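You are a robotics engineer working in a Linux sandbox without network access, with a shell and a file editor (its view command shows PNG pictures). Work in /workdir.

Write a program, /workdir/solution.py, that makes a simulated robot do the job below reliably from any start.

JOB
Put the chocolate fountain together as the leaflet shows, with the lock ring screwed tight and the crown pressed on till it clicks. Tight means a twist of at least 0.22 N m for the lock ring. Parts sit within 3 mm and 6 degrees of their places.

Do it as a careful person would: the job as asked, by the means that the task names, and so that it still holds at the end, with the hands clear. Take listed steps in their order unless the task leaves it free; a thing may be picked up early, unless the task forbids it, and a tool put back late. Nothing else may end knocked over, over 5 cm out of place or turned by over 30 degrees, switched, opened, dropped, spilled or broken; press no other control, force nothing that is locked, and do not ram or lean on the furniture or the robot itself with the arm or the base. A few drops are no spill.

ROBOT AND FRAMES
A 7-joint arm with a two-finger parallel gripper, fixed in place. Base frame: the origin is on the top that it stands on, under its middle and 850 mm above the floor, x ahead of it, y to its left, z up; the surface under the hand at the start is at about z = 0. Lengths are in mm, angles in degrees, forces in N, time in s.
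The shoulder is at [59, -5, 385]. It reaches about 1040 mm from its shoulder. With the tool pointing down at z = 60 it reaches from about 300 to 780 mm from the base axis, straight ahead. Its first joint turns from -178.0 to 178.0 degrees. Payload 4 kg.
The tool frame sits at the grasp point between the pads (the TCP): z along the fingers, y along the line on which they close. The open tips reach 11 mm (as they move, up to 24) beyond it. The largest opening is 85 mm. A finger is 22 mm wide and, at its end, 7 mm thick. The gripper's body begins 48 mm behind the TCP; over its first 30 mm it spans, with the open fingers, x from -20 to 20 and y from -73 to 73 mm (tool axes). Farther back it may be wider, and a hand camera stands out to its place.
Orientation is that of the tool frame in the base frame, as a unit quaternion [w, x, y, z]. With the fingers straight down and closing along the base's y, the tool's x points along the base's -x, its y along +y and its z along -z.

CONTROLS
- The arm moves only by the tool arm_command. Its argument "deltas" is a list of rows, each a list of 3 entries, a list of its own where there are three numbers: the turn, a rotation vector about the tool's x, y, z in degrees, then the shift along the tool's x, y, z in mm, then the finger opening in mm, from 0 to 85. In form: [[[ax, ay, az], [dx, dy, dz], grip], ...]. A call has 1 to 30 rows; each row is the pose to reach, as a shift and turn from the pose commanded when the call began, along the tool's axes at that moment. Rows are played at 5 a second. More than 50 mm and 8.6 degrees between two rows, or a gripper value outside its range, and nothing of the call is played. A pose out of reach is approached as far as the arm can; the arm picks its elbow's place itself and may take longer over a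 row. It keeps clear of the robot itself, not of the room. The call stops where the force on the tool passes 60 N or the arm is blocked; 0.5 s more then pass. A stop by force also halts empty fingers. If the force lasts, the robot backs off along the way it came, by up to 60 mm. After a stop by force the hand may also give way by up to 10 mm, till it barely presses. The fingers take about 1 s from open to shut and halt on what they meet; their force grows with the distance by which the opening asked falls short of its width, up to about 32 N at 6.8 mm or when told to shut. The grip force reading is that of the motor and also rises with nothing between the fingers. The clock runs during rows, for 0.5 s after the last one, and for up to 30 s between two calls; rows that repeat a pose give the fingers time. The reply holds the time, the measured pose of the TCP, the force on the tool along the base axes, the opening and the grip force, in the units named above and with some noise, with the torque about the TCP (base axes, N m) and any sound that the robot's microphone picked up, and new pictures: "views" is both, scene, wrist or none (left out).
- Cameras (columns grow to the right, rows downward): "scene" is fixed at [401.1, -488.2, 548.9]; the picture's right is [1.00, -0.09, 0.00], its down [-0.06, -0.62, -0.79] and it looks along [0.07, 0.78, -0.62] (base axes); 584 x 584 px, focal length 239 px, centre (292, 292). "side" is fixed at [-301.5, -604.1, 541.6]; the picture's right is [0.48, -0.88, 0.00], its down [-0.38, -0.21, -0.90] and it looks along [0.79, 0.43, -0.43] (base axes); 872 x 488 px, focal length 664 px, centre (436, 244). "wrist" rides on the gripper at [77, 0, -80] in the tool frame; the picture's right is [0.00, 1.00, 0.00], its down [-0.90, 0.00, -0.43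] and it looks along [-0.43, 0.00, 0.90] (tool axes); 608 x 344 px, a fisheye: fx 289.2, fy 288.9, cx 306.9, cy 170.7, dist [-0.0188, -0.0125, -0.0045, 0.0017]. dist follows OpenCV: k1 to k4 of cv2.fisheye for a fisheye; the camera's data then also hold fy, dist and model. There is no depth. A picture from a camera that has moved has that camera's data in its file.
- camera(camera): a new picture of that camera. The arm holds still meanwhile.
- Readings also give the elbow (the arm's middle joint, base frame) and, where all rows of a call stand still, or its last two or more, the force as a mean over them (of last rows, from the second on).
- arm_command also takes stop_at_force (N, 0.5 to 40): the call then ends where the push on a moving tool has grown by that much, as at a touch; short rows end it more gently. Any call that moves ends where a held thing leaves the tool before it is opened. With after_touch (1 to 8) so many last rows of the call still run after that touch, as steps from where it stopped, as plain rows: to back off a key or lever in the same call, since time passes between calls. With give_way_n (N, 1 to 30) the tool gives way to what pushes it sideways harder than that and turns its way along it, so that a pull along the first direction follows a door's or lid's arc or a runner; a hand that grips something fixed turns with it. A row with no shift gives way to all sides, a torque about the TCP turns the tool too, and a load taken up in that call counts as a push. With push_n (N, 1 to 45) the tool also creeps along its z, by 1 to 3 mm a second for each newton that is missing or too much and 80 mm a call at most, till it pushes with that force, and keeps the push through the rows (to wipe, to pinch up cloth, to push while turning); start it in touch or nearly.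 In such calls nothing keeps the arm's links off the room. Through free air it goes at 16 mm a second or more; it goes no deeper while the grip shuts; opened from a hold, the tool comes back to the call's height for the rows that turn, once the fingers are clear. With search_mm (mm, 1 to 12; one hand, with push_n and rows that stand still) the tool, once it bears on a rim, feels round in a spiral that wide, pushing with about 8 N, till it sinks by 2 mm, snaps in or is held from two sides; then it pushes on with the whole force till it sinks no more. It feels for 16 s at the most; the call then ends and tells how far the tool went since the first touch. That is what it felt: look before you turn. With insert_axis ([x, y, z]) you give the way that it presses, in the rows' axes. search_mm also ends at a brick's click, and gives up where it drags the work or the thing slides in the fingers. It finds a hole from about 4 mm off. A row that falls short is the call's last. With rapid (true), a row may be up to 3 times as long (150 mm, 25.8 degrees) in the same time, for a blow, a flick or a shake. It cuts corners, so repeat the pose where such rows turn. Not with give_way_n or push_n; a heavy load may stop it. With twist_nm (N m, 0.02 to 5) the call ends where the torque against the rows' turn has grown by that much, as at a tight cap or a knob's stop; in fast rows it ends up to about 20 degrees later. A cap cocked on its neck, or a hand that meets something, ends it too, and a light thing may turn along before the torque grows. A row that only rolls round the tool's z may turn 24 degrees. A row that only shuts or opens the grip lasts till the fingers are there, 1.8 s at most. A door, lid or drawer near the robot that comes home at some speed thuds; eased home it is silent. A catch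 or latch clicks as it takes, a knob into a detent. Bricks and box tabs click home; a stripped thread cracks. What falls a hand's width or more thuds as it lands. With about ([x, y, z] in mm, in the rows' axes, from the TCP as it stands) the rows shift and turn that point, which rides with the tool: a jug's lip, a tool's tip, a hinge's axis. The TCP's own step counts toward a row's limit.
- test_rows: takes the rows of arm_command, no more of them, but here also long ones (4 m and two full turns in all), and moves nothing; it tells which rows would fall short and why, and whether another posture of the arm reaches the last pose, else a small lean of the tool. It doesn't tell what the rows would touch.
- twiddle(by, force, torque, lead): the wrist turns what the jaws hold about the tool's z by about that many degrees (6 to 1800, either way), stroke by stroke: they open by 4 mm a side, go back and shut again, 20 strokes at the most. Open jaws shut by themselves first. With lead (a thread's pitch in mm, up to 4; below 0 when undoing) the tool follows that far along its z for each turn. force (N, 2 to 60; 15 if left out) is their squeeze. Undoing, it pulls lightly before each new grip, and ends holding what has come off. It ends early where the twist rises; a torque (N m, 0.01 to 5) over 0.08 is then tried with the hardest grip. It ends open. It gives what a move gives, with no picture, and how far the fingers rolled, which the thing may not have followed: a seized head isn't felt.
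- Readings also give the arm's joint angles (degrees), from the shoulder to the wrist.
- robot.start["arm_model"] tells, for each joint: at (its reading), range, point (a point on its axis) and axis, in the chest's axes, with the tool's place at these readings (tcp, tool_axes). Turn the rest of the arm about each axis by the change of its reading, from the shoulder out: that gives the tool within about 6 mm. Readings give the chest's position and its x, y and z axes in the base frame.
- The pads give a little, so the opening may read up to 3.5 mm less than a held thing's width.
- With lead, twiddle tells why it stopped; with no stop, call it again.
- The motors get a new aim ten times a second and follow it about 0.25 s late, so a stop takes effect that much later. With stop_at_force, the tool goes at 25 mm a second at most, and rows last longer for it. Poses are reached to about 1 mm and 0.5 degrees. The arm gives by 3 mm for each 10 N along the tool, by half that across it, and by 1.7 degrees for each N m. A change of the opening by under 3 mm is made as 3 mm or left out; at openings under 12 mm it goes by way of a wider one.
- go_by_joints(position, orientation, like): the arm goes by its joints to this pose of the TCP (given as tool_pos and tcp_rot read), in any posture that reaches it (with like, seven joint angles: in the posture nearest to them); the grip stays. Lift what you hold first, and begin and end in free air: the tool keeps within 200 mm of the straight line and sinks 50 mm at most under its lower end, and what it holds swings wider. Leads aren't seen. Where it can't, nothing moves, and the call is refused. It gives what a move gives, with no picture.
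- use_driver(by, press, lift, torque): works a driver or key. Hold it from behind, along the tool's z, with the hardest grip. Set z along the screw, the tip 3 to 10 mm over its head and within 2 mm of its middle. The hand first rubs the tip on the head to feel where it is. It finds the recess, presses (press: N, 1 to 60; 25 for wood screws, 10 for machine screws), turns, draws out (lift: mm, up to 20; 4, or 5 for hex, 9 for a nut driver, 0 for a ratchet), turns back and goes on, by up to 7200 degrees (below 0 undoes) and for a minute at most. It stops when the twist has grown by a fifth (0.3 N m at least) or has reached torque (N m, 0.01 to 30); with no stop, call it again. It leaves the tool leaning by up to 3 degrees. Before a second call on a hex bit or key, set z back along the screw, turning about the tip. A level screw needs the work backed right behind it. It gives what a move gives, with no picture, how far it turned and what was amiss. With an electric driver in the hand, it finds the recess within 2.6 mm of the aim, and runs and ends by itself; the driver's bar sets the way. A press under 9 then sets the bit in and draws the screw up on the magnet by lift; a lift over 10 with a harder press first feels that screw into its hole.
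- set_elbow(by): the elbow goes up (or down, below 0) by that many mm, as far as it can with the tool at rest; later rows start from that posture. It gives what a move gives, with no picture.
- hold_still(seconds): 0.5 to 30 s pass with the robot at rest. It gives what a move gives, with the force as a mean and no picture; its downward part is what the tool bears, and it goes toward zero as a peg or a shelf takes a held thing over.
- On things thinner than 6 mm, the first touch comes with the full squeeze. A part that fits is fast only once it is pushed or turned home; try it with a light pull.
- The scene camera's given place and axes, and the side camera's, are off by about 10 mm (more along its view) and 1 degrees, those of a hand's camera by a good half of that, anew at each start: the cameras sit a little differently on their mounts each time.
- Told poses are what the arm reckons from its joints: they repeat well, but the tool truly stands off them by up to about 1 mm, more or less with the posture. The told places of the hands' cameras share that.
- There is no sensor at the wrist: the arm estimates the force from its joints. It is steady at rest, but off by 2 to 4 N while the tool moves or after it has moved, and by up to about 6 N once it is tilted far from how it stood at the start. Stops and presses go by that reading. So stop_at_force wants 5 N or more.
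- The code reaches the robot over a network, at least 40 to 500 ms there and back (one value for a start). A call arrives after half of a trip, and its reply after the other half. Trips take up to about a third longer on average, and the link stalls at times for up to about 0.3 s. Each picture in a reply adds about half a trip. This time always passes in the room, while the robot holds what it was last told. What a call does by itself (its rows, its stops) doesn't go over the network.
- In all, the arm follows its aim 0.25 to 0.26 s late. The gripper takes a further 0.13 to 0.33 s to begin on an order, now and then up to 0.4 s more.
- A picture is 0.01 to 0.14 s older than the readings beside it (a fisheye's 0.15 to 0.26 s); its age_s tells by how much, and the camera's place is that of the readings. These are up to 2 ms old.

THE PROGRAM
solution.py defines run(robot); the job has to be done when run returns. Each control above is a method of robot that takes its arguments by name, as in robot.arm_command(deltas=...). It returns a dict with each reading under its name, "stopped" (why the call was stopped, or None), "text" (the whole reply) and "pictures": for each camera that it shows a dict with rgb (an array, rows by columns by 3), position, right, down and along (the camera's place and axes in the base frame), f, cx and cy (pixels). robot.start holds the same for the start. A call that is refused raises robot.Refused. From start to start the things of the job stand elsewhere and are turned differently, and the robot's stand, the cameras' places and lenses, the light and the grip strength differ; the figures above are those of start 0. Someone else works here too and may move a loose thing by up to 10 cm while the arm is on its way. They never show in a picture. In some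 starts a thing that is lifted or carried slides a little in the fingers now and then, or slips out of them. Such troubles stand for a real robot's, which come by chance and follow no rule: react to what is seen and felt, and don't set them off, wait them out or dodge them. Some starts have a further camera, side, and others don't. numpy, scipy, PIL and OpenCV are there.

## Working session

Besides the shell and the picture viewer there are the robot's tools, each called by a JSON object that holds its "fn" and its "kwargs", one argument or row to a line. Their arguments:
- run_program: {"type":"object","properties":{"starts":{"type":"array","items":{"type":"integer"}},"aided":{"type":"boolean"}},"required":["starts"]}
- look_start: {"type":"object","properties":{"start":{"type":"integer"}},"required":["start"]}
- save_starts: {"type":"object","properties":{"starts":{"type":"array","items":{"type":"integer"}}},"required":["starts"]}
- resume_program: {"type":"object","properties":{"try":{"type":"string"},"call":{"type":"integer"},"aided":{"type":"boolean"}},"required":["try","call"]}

Start 0 reads:
time: 0.0
tool_pos: [481.6, 163.6, 373.5]
tcp_rot: [0.001, 0.0, 1.0, -0.001]
contact_force: [0.0, 0.0, 0.0]
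torque: [0.0, 0.0, 0.0]
finger_gap: 85.2
grip_force: 0.1
joint angles: [-8.9, 28.2, -47.2, 85.1, 21.1, 75.8, 139.9]
elbow: [251.0, -37.2, 757.9]
chest position: [0.0, 0.0, 384.8]
chest axes: [[1.0, 0.0004, 0.0], [-0.0004, 1.0, 0.0], [0.0, 0.0, 1.0]]
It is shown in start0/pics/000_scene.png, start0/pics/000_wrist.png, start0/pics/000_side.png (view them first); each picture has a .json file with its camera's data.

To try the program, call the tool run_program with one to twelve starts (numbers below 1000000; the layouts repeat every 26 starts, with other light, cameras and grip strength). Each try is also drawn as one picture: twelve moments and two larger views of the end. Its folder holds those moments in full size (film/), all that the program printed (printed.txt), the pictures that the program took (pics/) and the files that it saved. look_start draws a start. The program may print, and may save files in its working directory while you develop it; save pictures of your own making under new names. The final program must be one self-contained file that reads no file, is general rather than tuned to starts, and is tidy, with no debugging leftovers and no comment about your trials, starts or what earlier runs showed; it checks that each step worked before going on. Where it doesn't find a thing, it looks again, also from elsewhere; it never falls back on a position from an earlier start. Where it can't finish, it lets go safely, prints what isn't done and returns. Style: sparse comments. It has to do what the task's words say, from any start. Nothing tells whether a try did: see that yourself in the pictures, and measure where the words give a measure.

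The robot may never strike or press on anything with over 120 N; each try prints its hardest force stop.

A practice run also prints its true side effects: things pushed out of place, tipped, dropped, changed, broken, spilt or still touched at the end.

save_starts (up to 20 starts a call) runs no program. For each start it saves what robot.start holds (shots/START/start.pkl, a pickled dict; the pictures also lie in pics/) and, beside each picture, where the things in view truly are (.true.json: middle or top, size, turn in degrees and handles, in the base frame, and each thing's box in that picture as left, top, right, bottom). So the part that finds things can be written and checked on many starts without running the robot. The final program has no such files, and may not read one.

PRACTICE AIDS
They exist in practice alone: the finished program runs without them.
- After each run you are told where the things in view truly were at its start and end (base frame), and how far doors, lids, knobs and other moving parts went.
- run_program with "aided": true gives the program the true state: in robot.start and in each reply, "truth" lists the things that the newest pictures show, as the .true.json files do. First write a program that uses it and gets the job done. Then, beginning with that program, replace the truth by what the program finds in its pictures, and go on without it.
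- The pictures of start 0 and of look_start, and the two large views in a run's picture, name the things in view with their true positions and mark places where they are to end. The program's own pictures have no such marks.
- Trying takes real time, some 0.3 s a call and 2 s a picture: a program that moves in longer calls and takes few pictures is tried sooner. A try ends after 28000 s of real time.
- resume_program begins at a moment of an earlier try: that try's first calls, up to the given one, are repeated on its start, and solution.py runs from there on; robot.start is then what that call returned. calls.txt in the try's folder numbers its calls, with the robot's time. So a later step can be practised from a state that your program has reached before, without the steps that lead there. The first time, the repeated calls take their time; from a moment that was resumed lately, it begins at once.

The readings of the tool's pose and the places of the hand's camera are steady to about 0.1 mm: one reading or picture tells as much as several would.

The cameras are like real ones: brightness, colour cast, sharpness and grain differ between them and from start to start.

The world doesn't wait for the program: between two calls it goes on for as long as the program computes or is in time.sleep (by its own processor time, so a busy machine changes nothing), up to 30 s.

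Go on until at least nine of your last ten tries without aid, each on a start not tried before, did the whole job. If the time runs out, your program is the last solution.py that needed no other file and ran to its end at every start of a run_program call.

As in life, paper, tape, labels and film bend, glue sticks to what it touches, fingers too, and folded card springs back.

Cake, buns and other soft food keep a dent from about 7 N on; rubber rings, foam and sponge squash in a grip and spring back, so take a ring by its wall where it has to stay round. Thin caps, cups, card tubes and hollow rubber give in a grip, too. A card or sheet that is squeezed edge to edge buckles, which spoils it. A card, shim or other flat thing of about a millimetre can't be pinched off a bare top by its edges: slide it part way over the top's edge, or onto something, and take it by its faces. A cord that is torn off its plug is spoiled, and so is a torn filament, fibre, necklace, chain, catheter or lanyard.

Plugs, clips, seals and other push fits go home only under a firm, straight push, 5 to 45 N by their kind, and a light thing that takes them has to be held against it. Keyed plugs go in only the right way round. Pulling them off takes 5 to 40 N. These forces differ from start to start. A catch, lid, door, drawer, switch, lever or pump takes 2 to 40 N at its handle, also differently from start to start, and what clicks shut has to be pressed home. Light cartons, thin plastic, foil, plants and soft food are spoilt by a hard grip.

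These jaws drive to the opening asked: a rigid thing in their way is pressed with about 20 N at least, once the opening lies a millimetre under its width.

```bash
cd /workdir; ls -laR . | head -50; cat start0/pics/*.json; nproc; free -g; python3 -V
```

```text
.:
total 16
drwxr-xr-x  4 agent agent 4096 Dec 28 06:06 .
drwxr-xr-x 22 root  root  4096 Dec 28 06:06 ..
drwxr-xr-x  2 agent agent 4096 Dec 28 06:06 pics
drwxr-xr-x  3 agent agent 4096 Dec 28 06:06 start0

./pics:
total 8
drwxr-xr-x 2 agent agent 4096 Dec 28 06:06 .
drwxr-xr-x 4 agent agent 4096 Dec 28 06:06 ..

./start0:
total 12
drwxr-xr-x 3 agent agent 4096 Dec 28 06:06 .
drwxr-xr-x 4 agent agent 4096 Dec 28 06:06 ..
drwxr-xr-x 2 agent agent 4096 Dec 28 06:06 pics

./start0/pics:
total 1608
drwxr-xr-x 2 agent agent   4096 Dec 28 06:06 .
drwxr-xr-x 3 agent agent   4096 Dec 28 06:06 ..
-rw-r--r-- 1 agent agent    196 Jan  1  1970 000_scene.json
-rw-r--r-- 1 agent agent 579143 Jan  1  1970 000_scene.png
-rw-r--r-- 1 agent agent    196 Jan  1  1970 000_side.json
-rw-r--r-- 1 agent agent 698336 Jan  1  1970 000_side.png
-rw-r--r-- 1 agent agent    272 Jan  1  1970 000_wrist.json
-rw-r--r-- 1 agent agent 340326 Jan  1  1970 000_wrist.png
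{"position": [401.1, -488.2, 548.9], "right": [0.9956, -0.0933, 0.0], "down": [-0.0578, -0.6165, -0.7852], "along": [0.0732, 0.7818, -0.6192], "f": 239.1, "cx": 292.0, "cy": 292.0, "age_s": 0.049}{"position": [-301.5, -604.1, 541.6], "right": [0.4763, -0.8793, 0.0], "down": [-0.381, -0.2064, -0.9012], "along": [0.7925, 0.4292, -0.4333], "f": 663.7, "cx": 436.0, "cy": 244.0, "age_s": 0.056}{"position": [404.1, 163.4, 453.7], "right": [-0.0018, 1.0, -0.0011], "down": [0.9024, 0.0021, 0.4308], "along": [0.4308, -0.0002, -0.9024], "f": 289.2, "cx": 306.9, "cy": 170.7, "fy": 288.9, "dist": [-0.0188, -0.0125, -0.0045, 0.0017], "model": "fisheye", "age_s": 0.164}2
               total        used        free      shared  buff/cache   available
Mem:               3           0           3           0           0           3
Swap:              0           0           0
Python 3.13.15
```

View /workdir/start0/pics/000_scene.png

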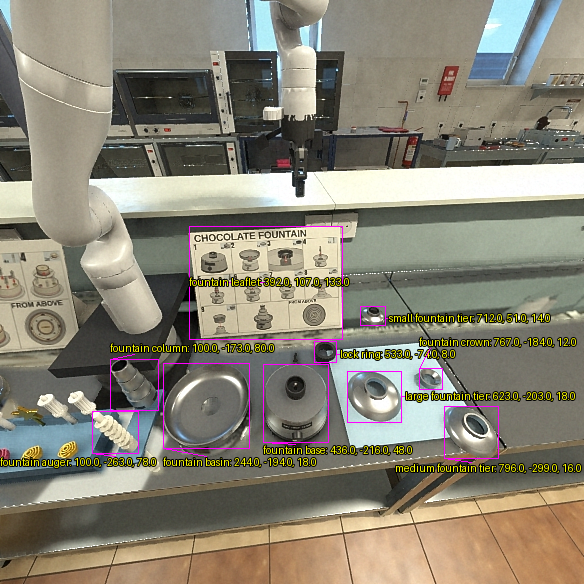

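View /workdir/start0/pics/000_wrist.png

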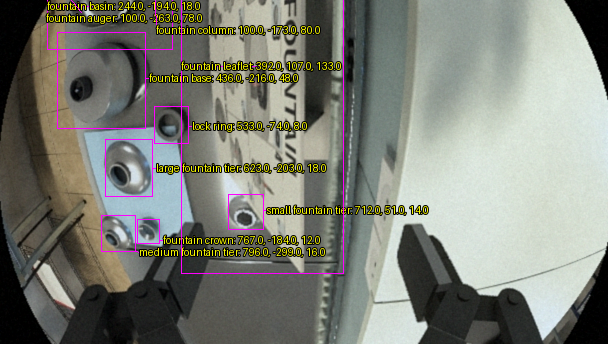

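View /workdir/start0/pics/000_side.png

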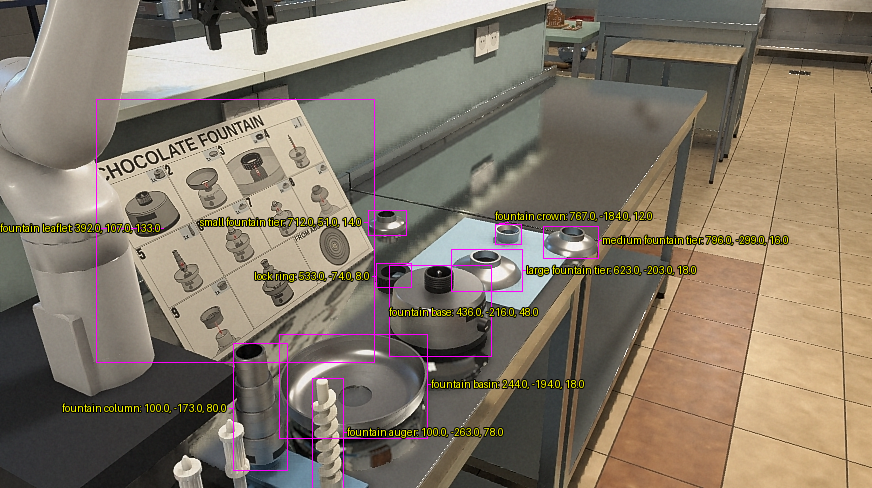

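{"fn": "save_starts", "kwargs": {
  "starts": [0,1,2,3,4,5,6,7,8,9,10,11,12]
}}

```text
shots/0: start.pkl, pics/000_scene.true.json, pics/000_wrist.true.json, pics/000_side.true.json
shots/1: start.pkl, pics/000_scene.true.json, pics/000_wrist.true.json, pics/000_side.true.json
shots/2: start.pkl, pics/000_scene.true.json, pics/000_wrist.true.json, pics/000_side.true.json
shots/3: start.pkl, pics/000_scene.true.json, pics/000_wrist.true.json, pics/000_side.true.json
shots/4: start.pkl, pics/000_scene.true.json, pics/000_wrist.true.json, pics/000_side.true.json
shots/5: start.pkl, pics/000_scene.true.json, pics/000_wrist.true.json, pics/000_side.true.json
shots/6: start.pkl, pics/000_scene.true.json, pics/000_wrist.true.json, pics/000_side.true.json
shots/7: start.pkl, pics/000_scene.true.json, pics/000_wrist.true.json, pics/000_side.true.json
shots/8: start.pkl, pics/000_scene.true.json, pics/000_wrist.true.json, pics/000_side.true.json
shots/9: start.pkl, pics/000_scene.true.json, pics/000_wrist.true.json, pics/000_side.true.json
shots/10: start.pkl, pics/000_scene.true.json, pics/000_wrist.true.json, pics/000_side.true.json
shots/11: start.pkl, pics/000_scene.true.json, pics/000_wrist.true.json, pics/000_side.true.json
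shots/12: start.pkl, pics/000_scene.true.json, pics/000_wrist.true.json, pics/000_side.true.json
```

```bash
cd /workdir; ls -R shots | head -40; cat shots/0/pics/*.true.json; pip list 2>/dev/null; which gcc g++ cc
```

```text
shots:
0
1
10
11
12
2
3
4
5
6
7
8
9

shots/0:
pics
start.pkl

shots/0/pics:
000_scene.json
000_scene.png
000_scene.true.json
000_side.json
000_side.png
000_side.true.json
000_wrist.json
000_wrist.png
000_wrist.true.json

shots/1:
pics
start.pkl

shots/1/pics:
000_scene.json
000_scene.png
000_scene.true.json
000_side.json
000_side.png
{"time_s": 0.0, "things": [{"name": "fountain base", "centre": [436.0, -216.0, 48.0], "size": [146.0, 154.0, 95.0], "yaw": -3.0, "tilt": 0, "foot_top_z": [0.0, 95.0], "box": [263, 364, 328, 442]}, {"name": "fountain basin", "centre": [244.0, -194.0, 18.0], "size": [182.0, 182.0, 36.0], "yaw": 3.0, "tilt": 0, "foot_top_z": [0.0, 36.0], "box": [163, 363, 249, 448]}, {"name": "fountain auger", "centre": [100.0, -263.0, 78.0], "size": [24.0, 24.0, 140.0], "yaw": 0.0, "tilt": 0, "foot_top_z": [8.0, 148.0], "box": [92, 411, 138, 453]}, {"name": "fountain column", "centre": [100.0, -173.0, 80.0], "size": [50.0, 50.0, 144.0], "yaw": 0.0, "tilt": 0, "foot_top_z": [8.0, 152.0], "box": [110, 359, 158, 410]}, {"name": "large fountain tier", "centre": [623.0, -203.0, 18.0], "size": [124.0, 124.0, 32.0], "yaw": 5.0, "tilt": 0, "foot_top_z": [2.0, 34.0], "box": [347, 371, 401, 422]}, {"name": "medium fountain tier", "centre": [796.0, -299.0, 16.0], "size": [100.0, 100.0, 29.0], "yaw": 49.0, "tilt": 2, "foot_top_z": [0.0, 32.0], "box": [444, 406, 498, 458]}, {"name": "small fountain tier", "centre": [712.0, 51.0, 14.0], "size": [76.0, 76.0, 27.0], "yaw": 169.0, "tilt": 0, "foot_top_z": [0.0, 27.0], "box": [360, 306, 385, 325]}, {"name":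 "lock ring", "centre": [533.0, -74.0, 8.0], "size": [58.0, 58.0, 14.0], "yaw": -160.0, "tilt": 3, "foot_top_z": [-1.0, 17.0], "box": [314, 341, 336, 362]}, {"name": "fountain crown", "centre": [767.0, -184.0, 12.0], "size": [48.0, 48.0, 20.0], "yaw": -83.0, "tilt": 0, "foot_top_z": [2.0, 22.0], "box": [419, 368, 442, 389]}, {"name": "fountain leaflet", "centre": [392.0, 107.0, 133.0], "size": [420.0, 193.0, 265.0], "yaw": 0.0, "tilt": 0, "foot_top_z": [0.0, 265.0], "box": [189, 226, 342, 339]}]}{"time_s": 0.0, "things": [{"name": "fountain base", "centre": [436.0, -216.0, 48.0], "size": [146.0, 154.0, 95.0], "yaw": -3.0, "tilt": 0, "foot_top_z": [0.0, 95.0], "box": [389, 265, 491, 356]}, {"name": "fountain basin", "centre": [244.0, -194.0, 18.0], "size": [182.0, 182.0, 36.0], "yaw": 3.0, "tilt": 0, "foot_top_z": [0.0, 36.0], "box": [279, 334, 427, 438]}, {"name": "fountain auger", "centre": [100.0, -263.0, 78.0], "size": [24.0, 24.0, 140.0], "yaw": 0.0, "tilt": 0, "foot_top_z": [8.0, 148.0], "box": [312, 378, 343, 488]}, {"name": "fountain column", "centre": [100.0, -173.0, 80.0], "size": [50.0, 50.0, 144.0], "yaw": 0.0, "tilt": 0, "foot_top_z": [8.0, 152.0], "box": [233, 343, 287, 470]}, {"name": "large fountain tier", "centre": [623.0, -203.0, 18.0], "size": [124.0, 124.0, 32.0], "yaw": 5.0, "tilt": 0, "foot_top_z": [2.0, 34.0], "box": [451, 249, 522, 291]}, {"name": "medium fountain tier", "centre": [796.0, -299.0, 16.0], "size": [100.0, 100.0, 29.0], "yaw": 49.0, "tilt": 2, "foot_top_z": [0.0, 32.0], "box": [543, 226, 598, 258]}, {"name": "small fountain tier", "centre": [712.0, 51.0, 14.0], "size": [76.0, 76.0, 27.0], "yaw": 169.0, "tilt": 0, "foot_top_z": [0.0, 27.0], "box": [368, 210, 406, 235]}, {"name": "lock ring", "centre": [533.0, -74.0, 8.0], "size": [58.0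, 58.0, 14.0], "yaw": -160.0, "tilt": 3, "foot_top_z": [-1.0, 17.0], "box": [376, 263, 411, 287]}, {"name": "fountain crown", "centre": [767.0, -184.0, 12.0], "size": [48.0, 48.0, 20.0], "yaw": -83.0, "tilt": 0, "foot_top_z": [2.0, 22.0], "box": [495, 224, 521, 244]}, {"name": "fountain leaflet", "centre": [392.0, 107.0, 133.0], "size": [420.0, 193.0, 265.0], "yaw": 0.0, "tilt": 0, "foot_top_z": [0.0, 265.0], "box": [96, 99, 374, 362]}]}{"time_s": 0.0, "things": [{"name": "fountain base", "centre": [436.0, -216.0, 48.0], "size": [146.0, 154.0, 95.0], "yaw": -3.0, "tilt": 0, "foot_top_z": [0.0, 95.0], "box": [57, 32, 145, 128]}, {"name": "fountain basin", "centre": [244.0, -194.0, 18.0], "size": [182.0, 182.0, 36.0], "yaw": 3.0, "tilt": 0, "foot_top_z": [0.0, 36.0], "box": [47, -86, 172, 49]}, {"name": "fountain auger", "centre": [100.0, -263.0, 78.0], "size": [24.0, 24.0, 140.0], "yaw": 0.0, "tilt": 0, "foot_top_z": [8.0, 148.0], "box": [46, -97, 117, -32]}, {"name": "fountain column", "centre": [100.0, -173.0, 80.0], "size": [50.0, 50.0, 144.0], "yaw": 0.0, "tilt": 0, "foot_top_z": [8.0, 152.0], "box": [70, -112, 152, -48]}, {"name": "large fountain tier", "centre": [623.0, -203.0, 18.0], "size": [124.0, 124.0, 32.0], "yaw": 5.0, "tilt": 0, "foot_top_z": [2.0, 34.0], "box": [105, 139, 152, 196]}, {"name": "medium fountain tier", "centre": [796.0, -299.0, 16.0], "size": [100.0, 100.0, 29.0], "yaw": 49.0, "tilt": 2, "foot_top_z": [0.0, 32.0], "box": [101, 215, 135, 251]}, {"name": "small fountain tier", "centre": [712.0, 51.0, 14.0], "size": [76.0, 76.0, 27.0], "yaw": 169.0, "tilt": 0, "foot_top_z": [0.0, 27.0], "box": [228, 194, 263, 229]}, {"name": "lock ring", "centre": [533.0, -74.0, 8.0], "size": [58.0, 58.0, 14.0], "yaw": -160.0, "tilt": 3, "foot_top_z": [-1.0, 17.0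], "box": [154, 106, 188, 143]}, {"name": "fountain crown", "centre": [767.0, -184.0, 12.0], "size": [48.0, 48.0, 20.0], "yaw": -83.0, "tilt": 0, "foot_top_z": [2.0, 22.0], "box": [137, 219, 159, 243]}, {"name": "fountain leaflet", "centre": [392.0, 107.0, 133.0], "size": [420.0, 193.0, 265.0], "yaw": 0.0, "tilt": 0, "foot_top_z": [0.0, 265.0], "box": [181, -140, 343, 273]}]}which: no gcc in (/usr/local/sbin:/usr/local/bin:/usr/sbin:/usr/bin:/sbin:/bin)
which: no g++ in (/usr/local/sbin:/usr/local/bin:/usr/sbin:/usr/bin:/sbin:/bin)
which: no cc in (/usr/local/sbin:/usr/local/bin:/usr/sbin:/usr/bin:/sbin:/bin)
```

{"fn": "save_starts", "kwargs": {
  "starts": [13,14,15,16,17,18,19,20,21,22,23,24,25]
}}

```text
shots/13: start.pkl, pics/000_scene.true.json, pics/000_wrist.true.json, pics/000_side.true.json
shots/14: start.pkl, pics/000_scene.true.json, pics/000_wrist.true.json, pics/000_side.true.json
shots/15: start.pkl, pics/000_scene.true.json, pics/000_wrist.true.json, pics/000_side.true.json
shots/16: start.pkl, pics/000_scene.true.json, pics/000_wrist.true.json, pics/000_side.true.json
shots/17: start.pkl, pics/000_scene.true.json, pics/000_wrist.true.json, pics/000_side.true.json
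shots/18: start.pkl, pics/000_scene.true.json, pics/000_wrist.true.json, pics/000_side.true.json
shots/19: start.pkl, pics/000_scene.true.json, pics/000_wrist.true.json, pics/000_side.true.json
shots/20: start.pkl, pics/000_scene.true.json, pics/000_wrist.true.json, pics/000_side.true.json
shots/21: start.pkl, pics/000_scene.true.json, pics/000_wrist.true.json, pics/000_side.true.json
shots/22: start.pkl, pics/000_scene.true.json, pics/000_wrist.true.json, pics/000_side.true.json
shots/23: start.pkl, pics/000_scene.true.json, pics/000_wrist.true.json, pics/000_side.true.json
shots/24: start.pkl, pics/000_scene.true.json, pics/000_wrist.true.json, pics/000_side.true.json
shots/25: start.pkl, pics/000_scene.true.json, pics/000_wrist.true.json, pics/000_side.true.json
```

```bash
cd /workdir; python3 -c "
import pickle, json, numpy as np, cv2, scipy, PIL
print(np.__version__, cv2.__version__, scipy.__version__, PIL.__version__)
s=pickle.load(open('shots/0/start.pkl','rb'))
for k,v in s.items():
    if k!='pictures': print(k, v)
print({k:{kk:(vv if kk!='rgb' else vv.shape) for kk,vv in v.items()} for k,v in s['pictures'].items()})
"; python3 -c "
import importlib.metadata as m
print([d.metadata['Name'] for d in m.distributions()])"
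```

```text
2.3.5 4.12.0 1.16.1 12.3.0
stopped None
text time: 0.0
tool_pos: [481.6, 163.6, 373.5]
tcp_rot: [0.001, 0.0, 1.0, -0.001]
contact_force: [0.0, 0.0, 0.0]
torque: [0.0, 0.0, 0.0]
finger_gap: 85.2
grip_force: 0.1
joint angles: [-8.9, 28.2, -47.2, 85.1, 21.1, 75.8, 139.9]
elbow: [251.0, -37.2, 757.9]
chest position: [0.0, 0.0, 384.8]
chest axes: [[1.0, 0.0004, 0.0], [-0.0004, 1.0, 0.0], [0.0, 0.0, 1.0]]
time 0.0
tool_pos [481.6, 163.6, 373.5]
tcp_rot [0.001, 0.0, 1.0, -0.001]
contact_force [0.0, 0.0, 0.0]
torque [0.0, 0.0, 0.0]
finger_gap 85.2
grip_force 0.1
joint angles [-8.9, 28.2, -47.2, 85.1, 21.1, 75.8, 139.9]
elbow [251.0, -37.2, 757.9]
chest position [0.0, 0.0, 384.8]
chest axes [[1.0, 0.0004, 0.0], [-0.0004, 1.0, 0.0], [0.0, 0.0, 1.0]]
arm_model {'at': [-8.86, 28.2, -47.17, 85.12, 21.13, 75.83, 139.91], 'range': [[-175.0, 175.0], [-126.0, 126.0], [-175.0, 175.0], [2.0, 145.0], [-175.0, 175.0], [-117.0, 117.0], [-175.0, 175.0]], 'point': [[60.0, 0.0, -128.3], [59.2, -5.3, 0.0], [156.4, -26.9, 185.4], [251.3, -37.3, 373.0], [402.5, 97.6, 324.2], [481.0, 163.8, 298.2], [481.2, 163.5, 130.7]], 'axis': [[0.0, 0.0, 1.0], [0.1541, 0.9881, 0.0], [-0.467, 0.0728, -0.8813], [-0.5339, 0.7713, 0.3466], [-0.7421, -0.6238, 0.2451], [-0.6441, 0.765, -0.0031], [-0.0018, 0.0026, 1.0]], 'slides': [False, False, False, False, False, False, False], 'tcp': [481.5, 163.2, -11.3], 'tool_axes': [[-1.0, -0.0002, -0.0018], [-0.0002, 1.0, -0.0026], [0.0018, -0.0026, -1.0]]}
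{'scene': {'position': array([ 401.1, -488.2,  548.9]), 'right': array([ 0.9956, -0.0933,  0.    ]), 'down': array([-0.0578, -0.6165, -0.7852]), 'along': array([ 0.0732,  0.7818, -0.6192]), 'f': 239.1, 'cx': 292.0, 'cy': 292.0, 'age_s': 0.049, 'rgb': (584, 584, 3)}, 'wrist': {'position': array([404.1, 163.4, 453.7]), 'right': array([-0.0018,  1.    , -0.0011]), 'down': array([0.9024, 0.0021, 0.4308]), 'along': array([ 4.308e-01, -2.000e-04, -9.024e-01]), 'f': 289.2, 'cx': 306.9, 'cy': 170.7, 'fy': 288.9, 'dist': array([-0.0188, -0.0125, -0.0045,  0.0017]), 'model': 'fisheye', 'age_s': 0.164, 'rgb': (344, 608, 3)}, 'side': {'position': array([-301.5, -604.1,  541.6]), 'right': array([ 0.4763, -0.8793,  0.    ]), 'down': array([-0.381 , -0.2064, -0.9012]), 'along': array([ 0.7925,  0.4292, -0.4333]), 'f': 663.7, 'cx': 436.0, 'cy': 244.0, 'age_s': 0.056, 'rgb': (488, 872, 3)}}
['opencv-python-headless', 'PyOpenGL', 'scipy', 'pillow', 'fsspec', 'numpy', 'absl-py', 'glfw', 'mujoco', 'etils', 'typing_extensions', 'importlib_resources', 'zipp']
```

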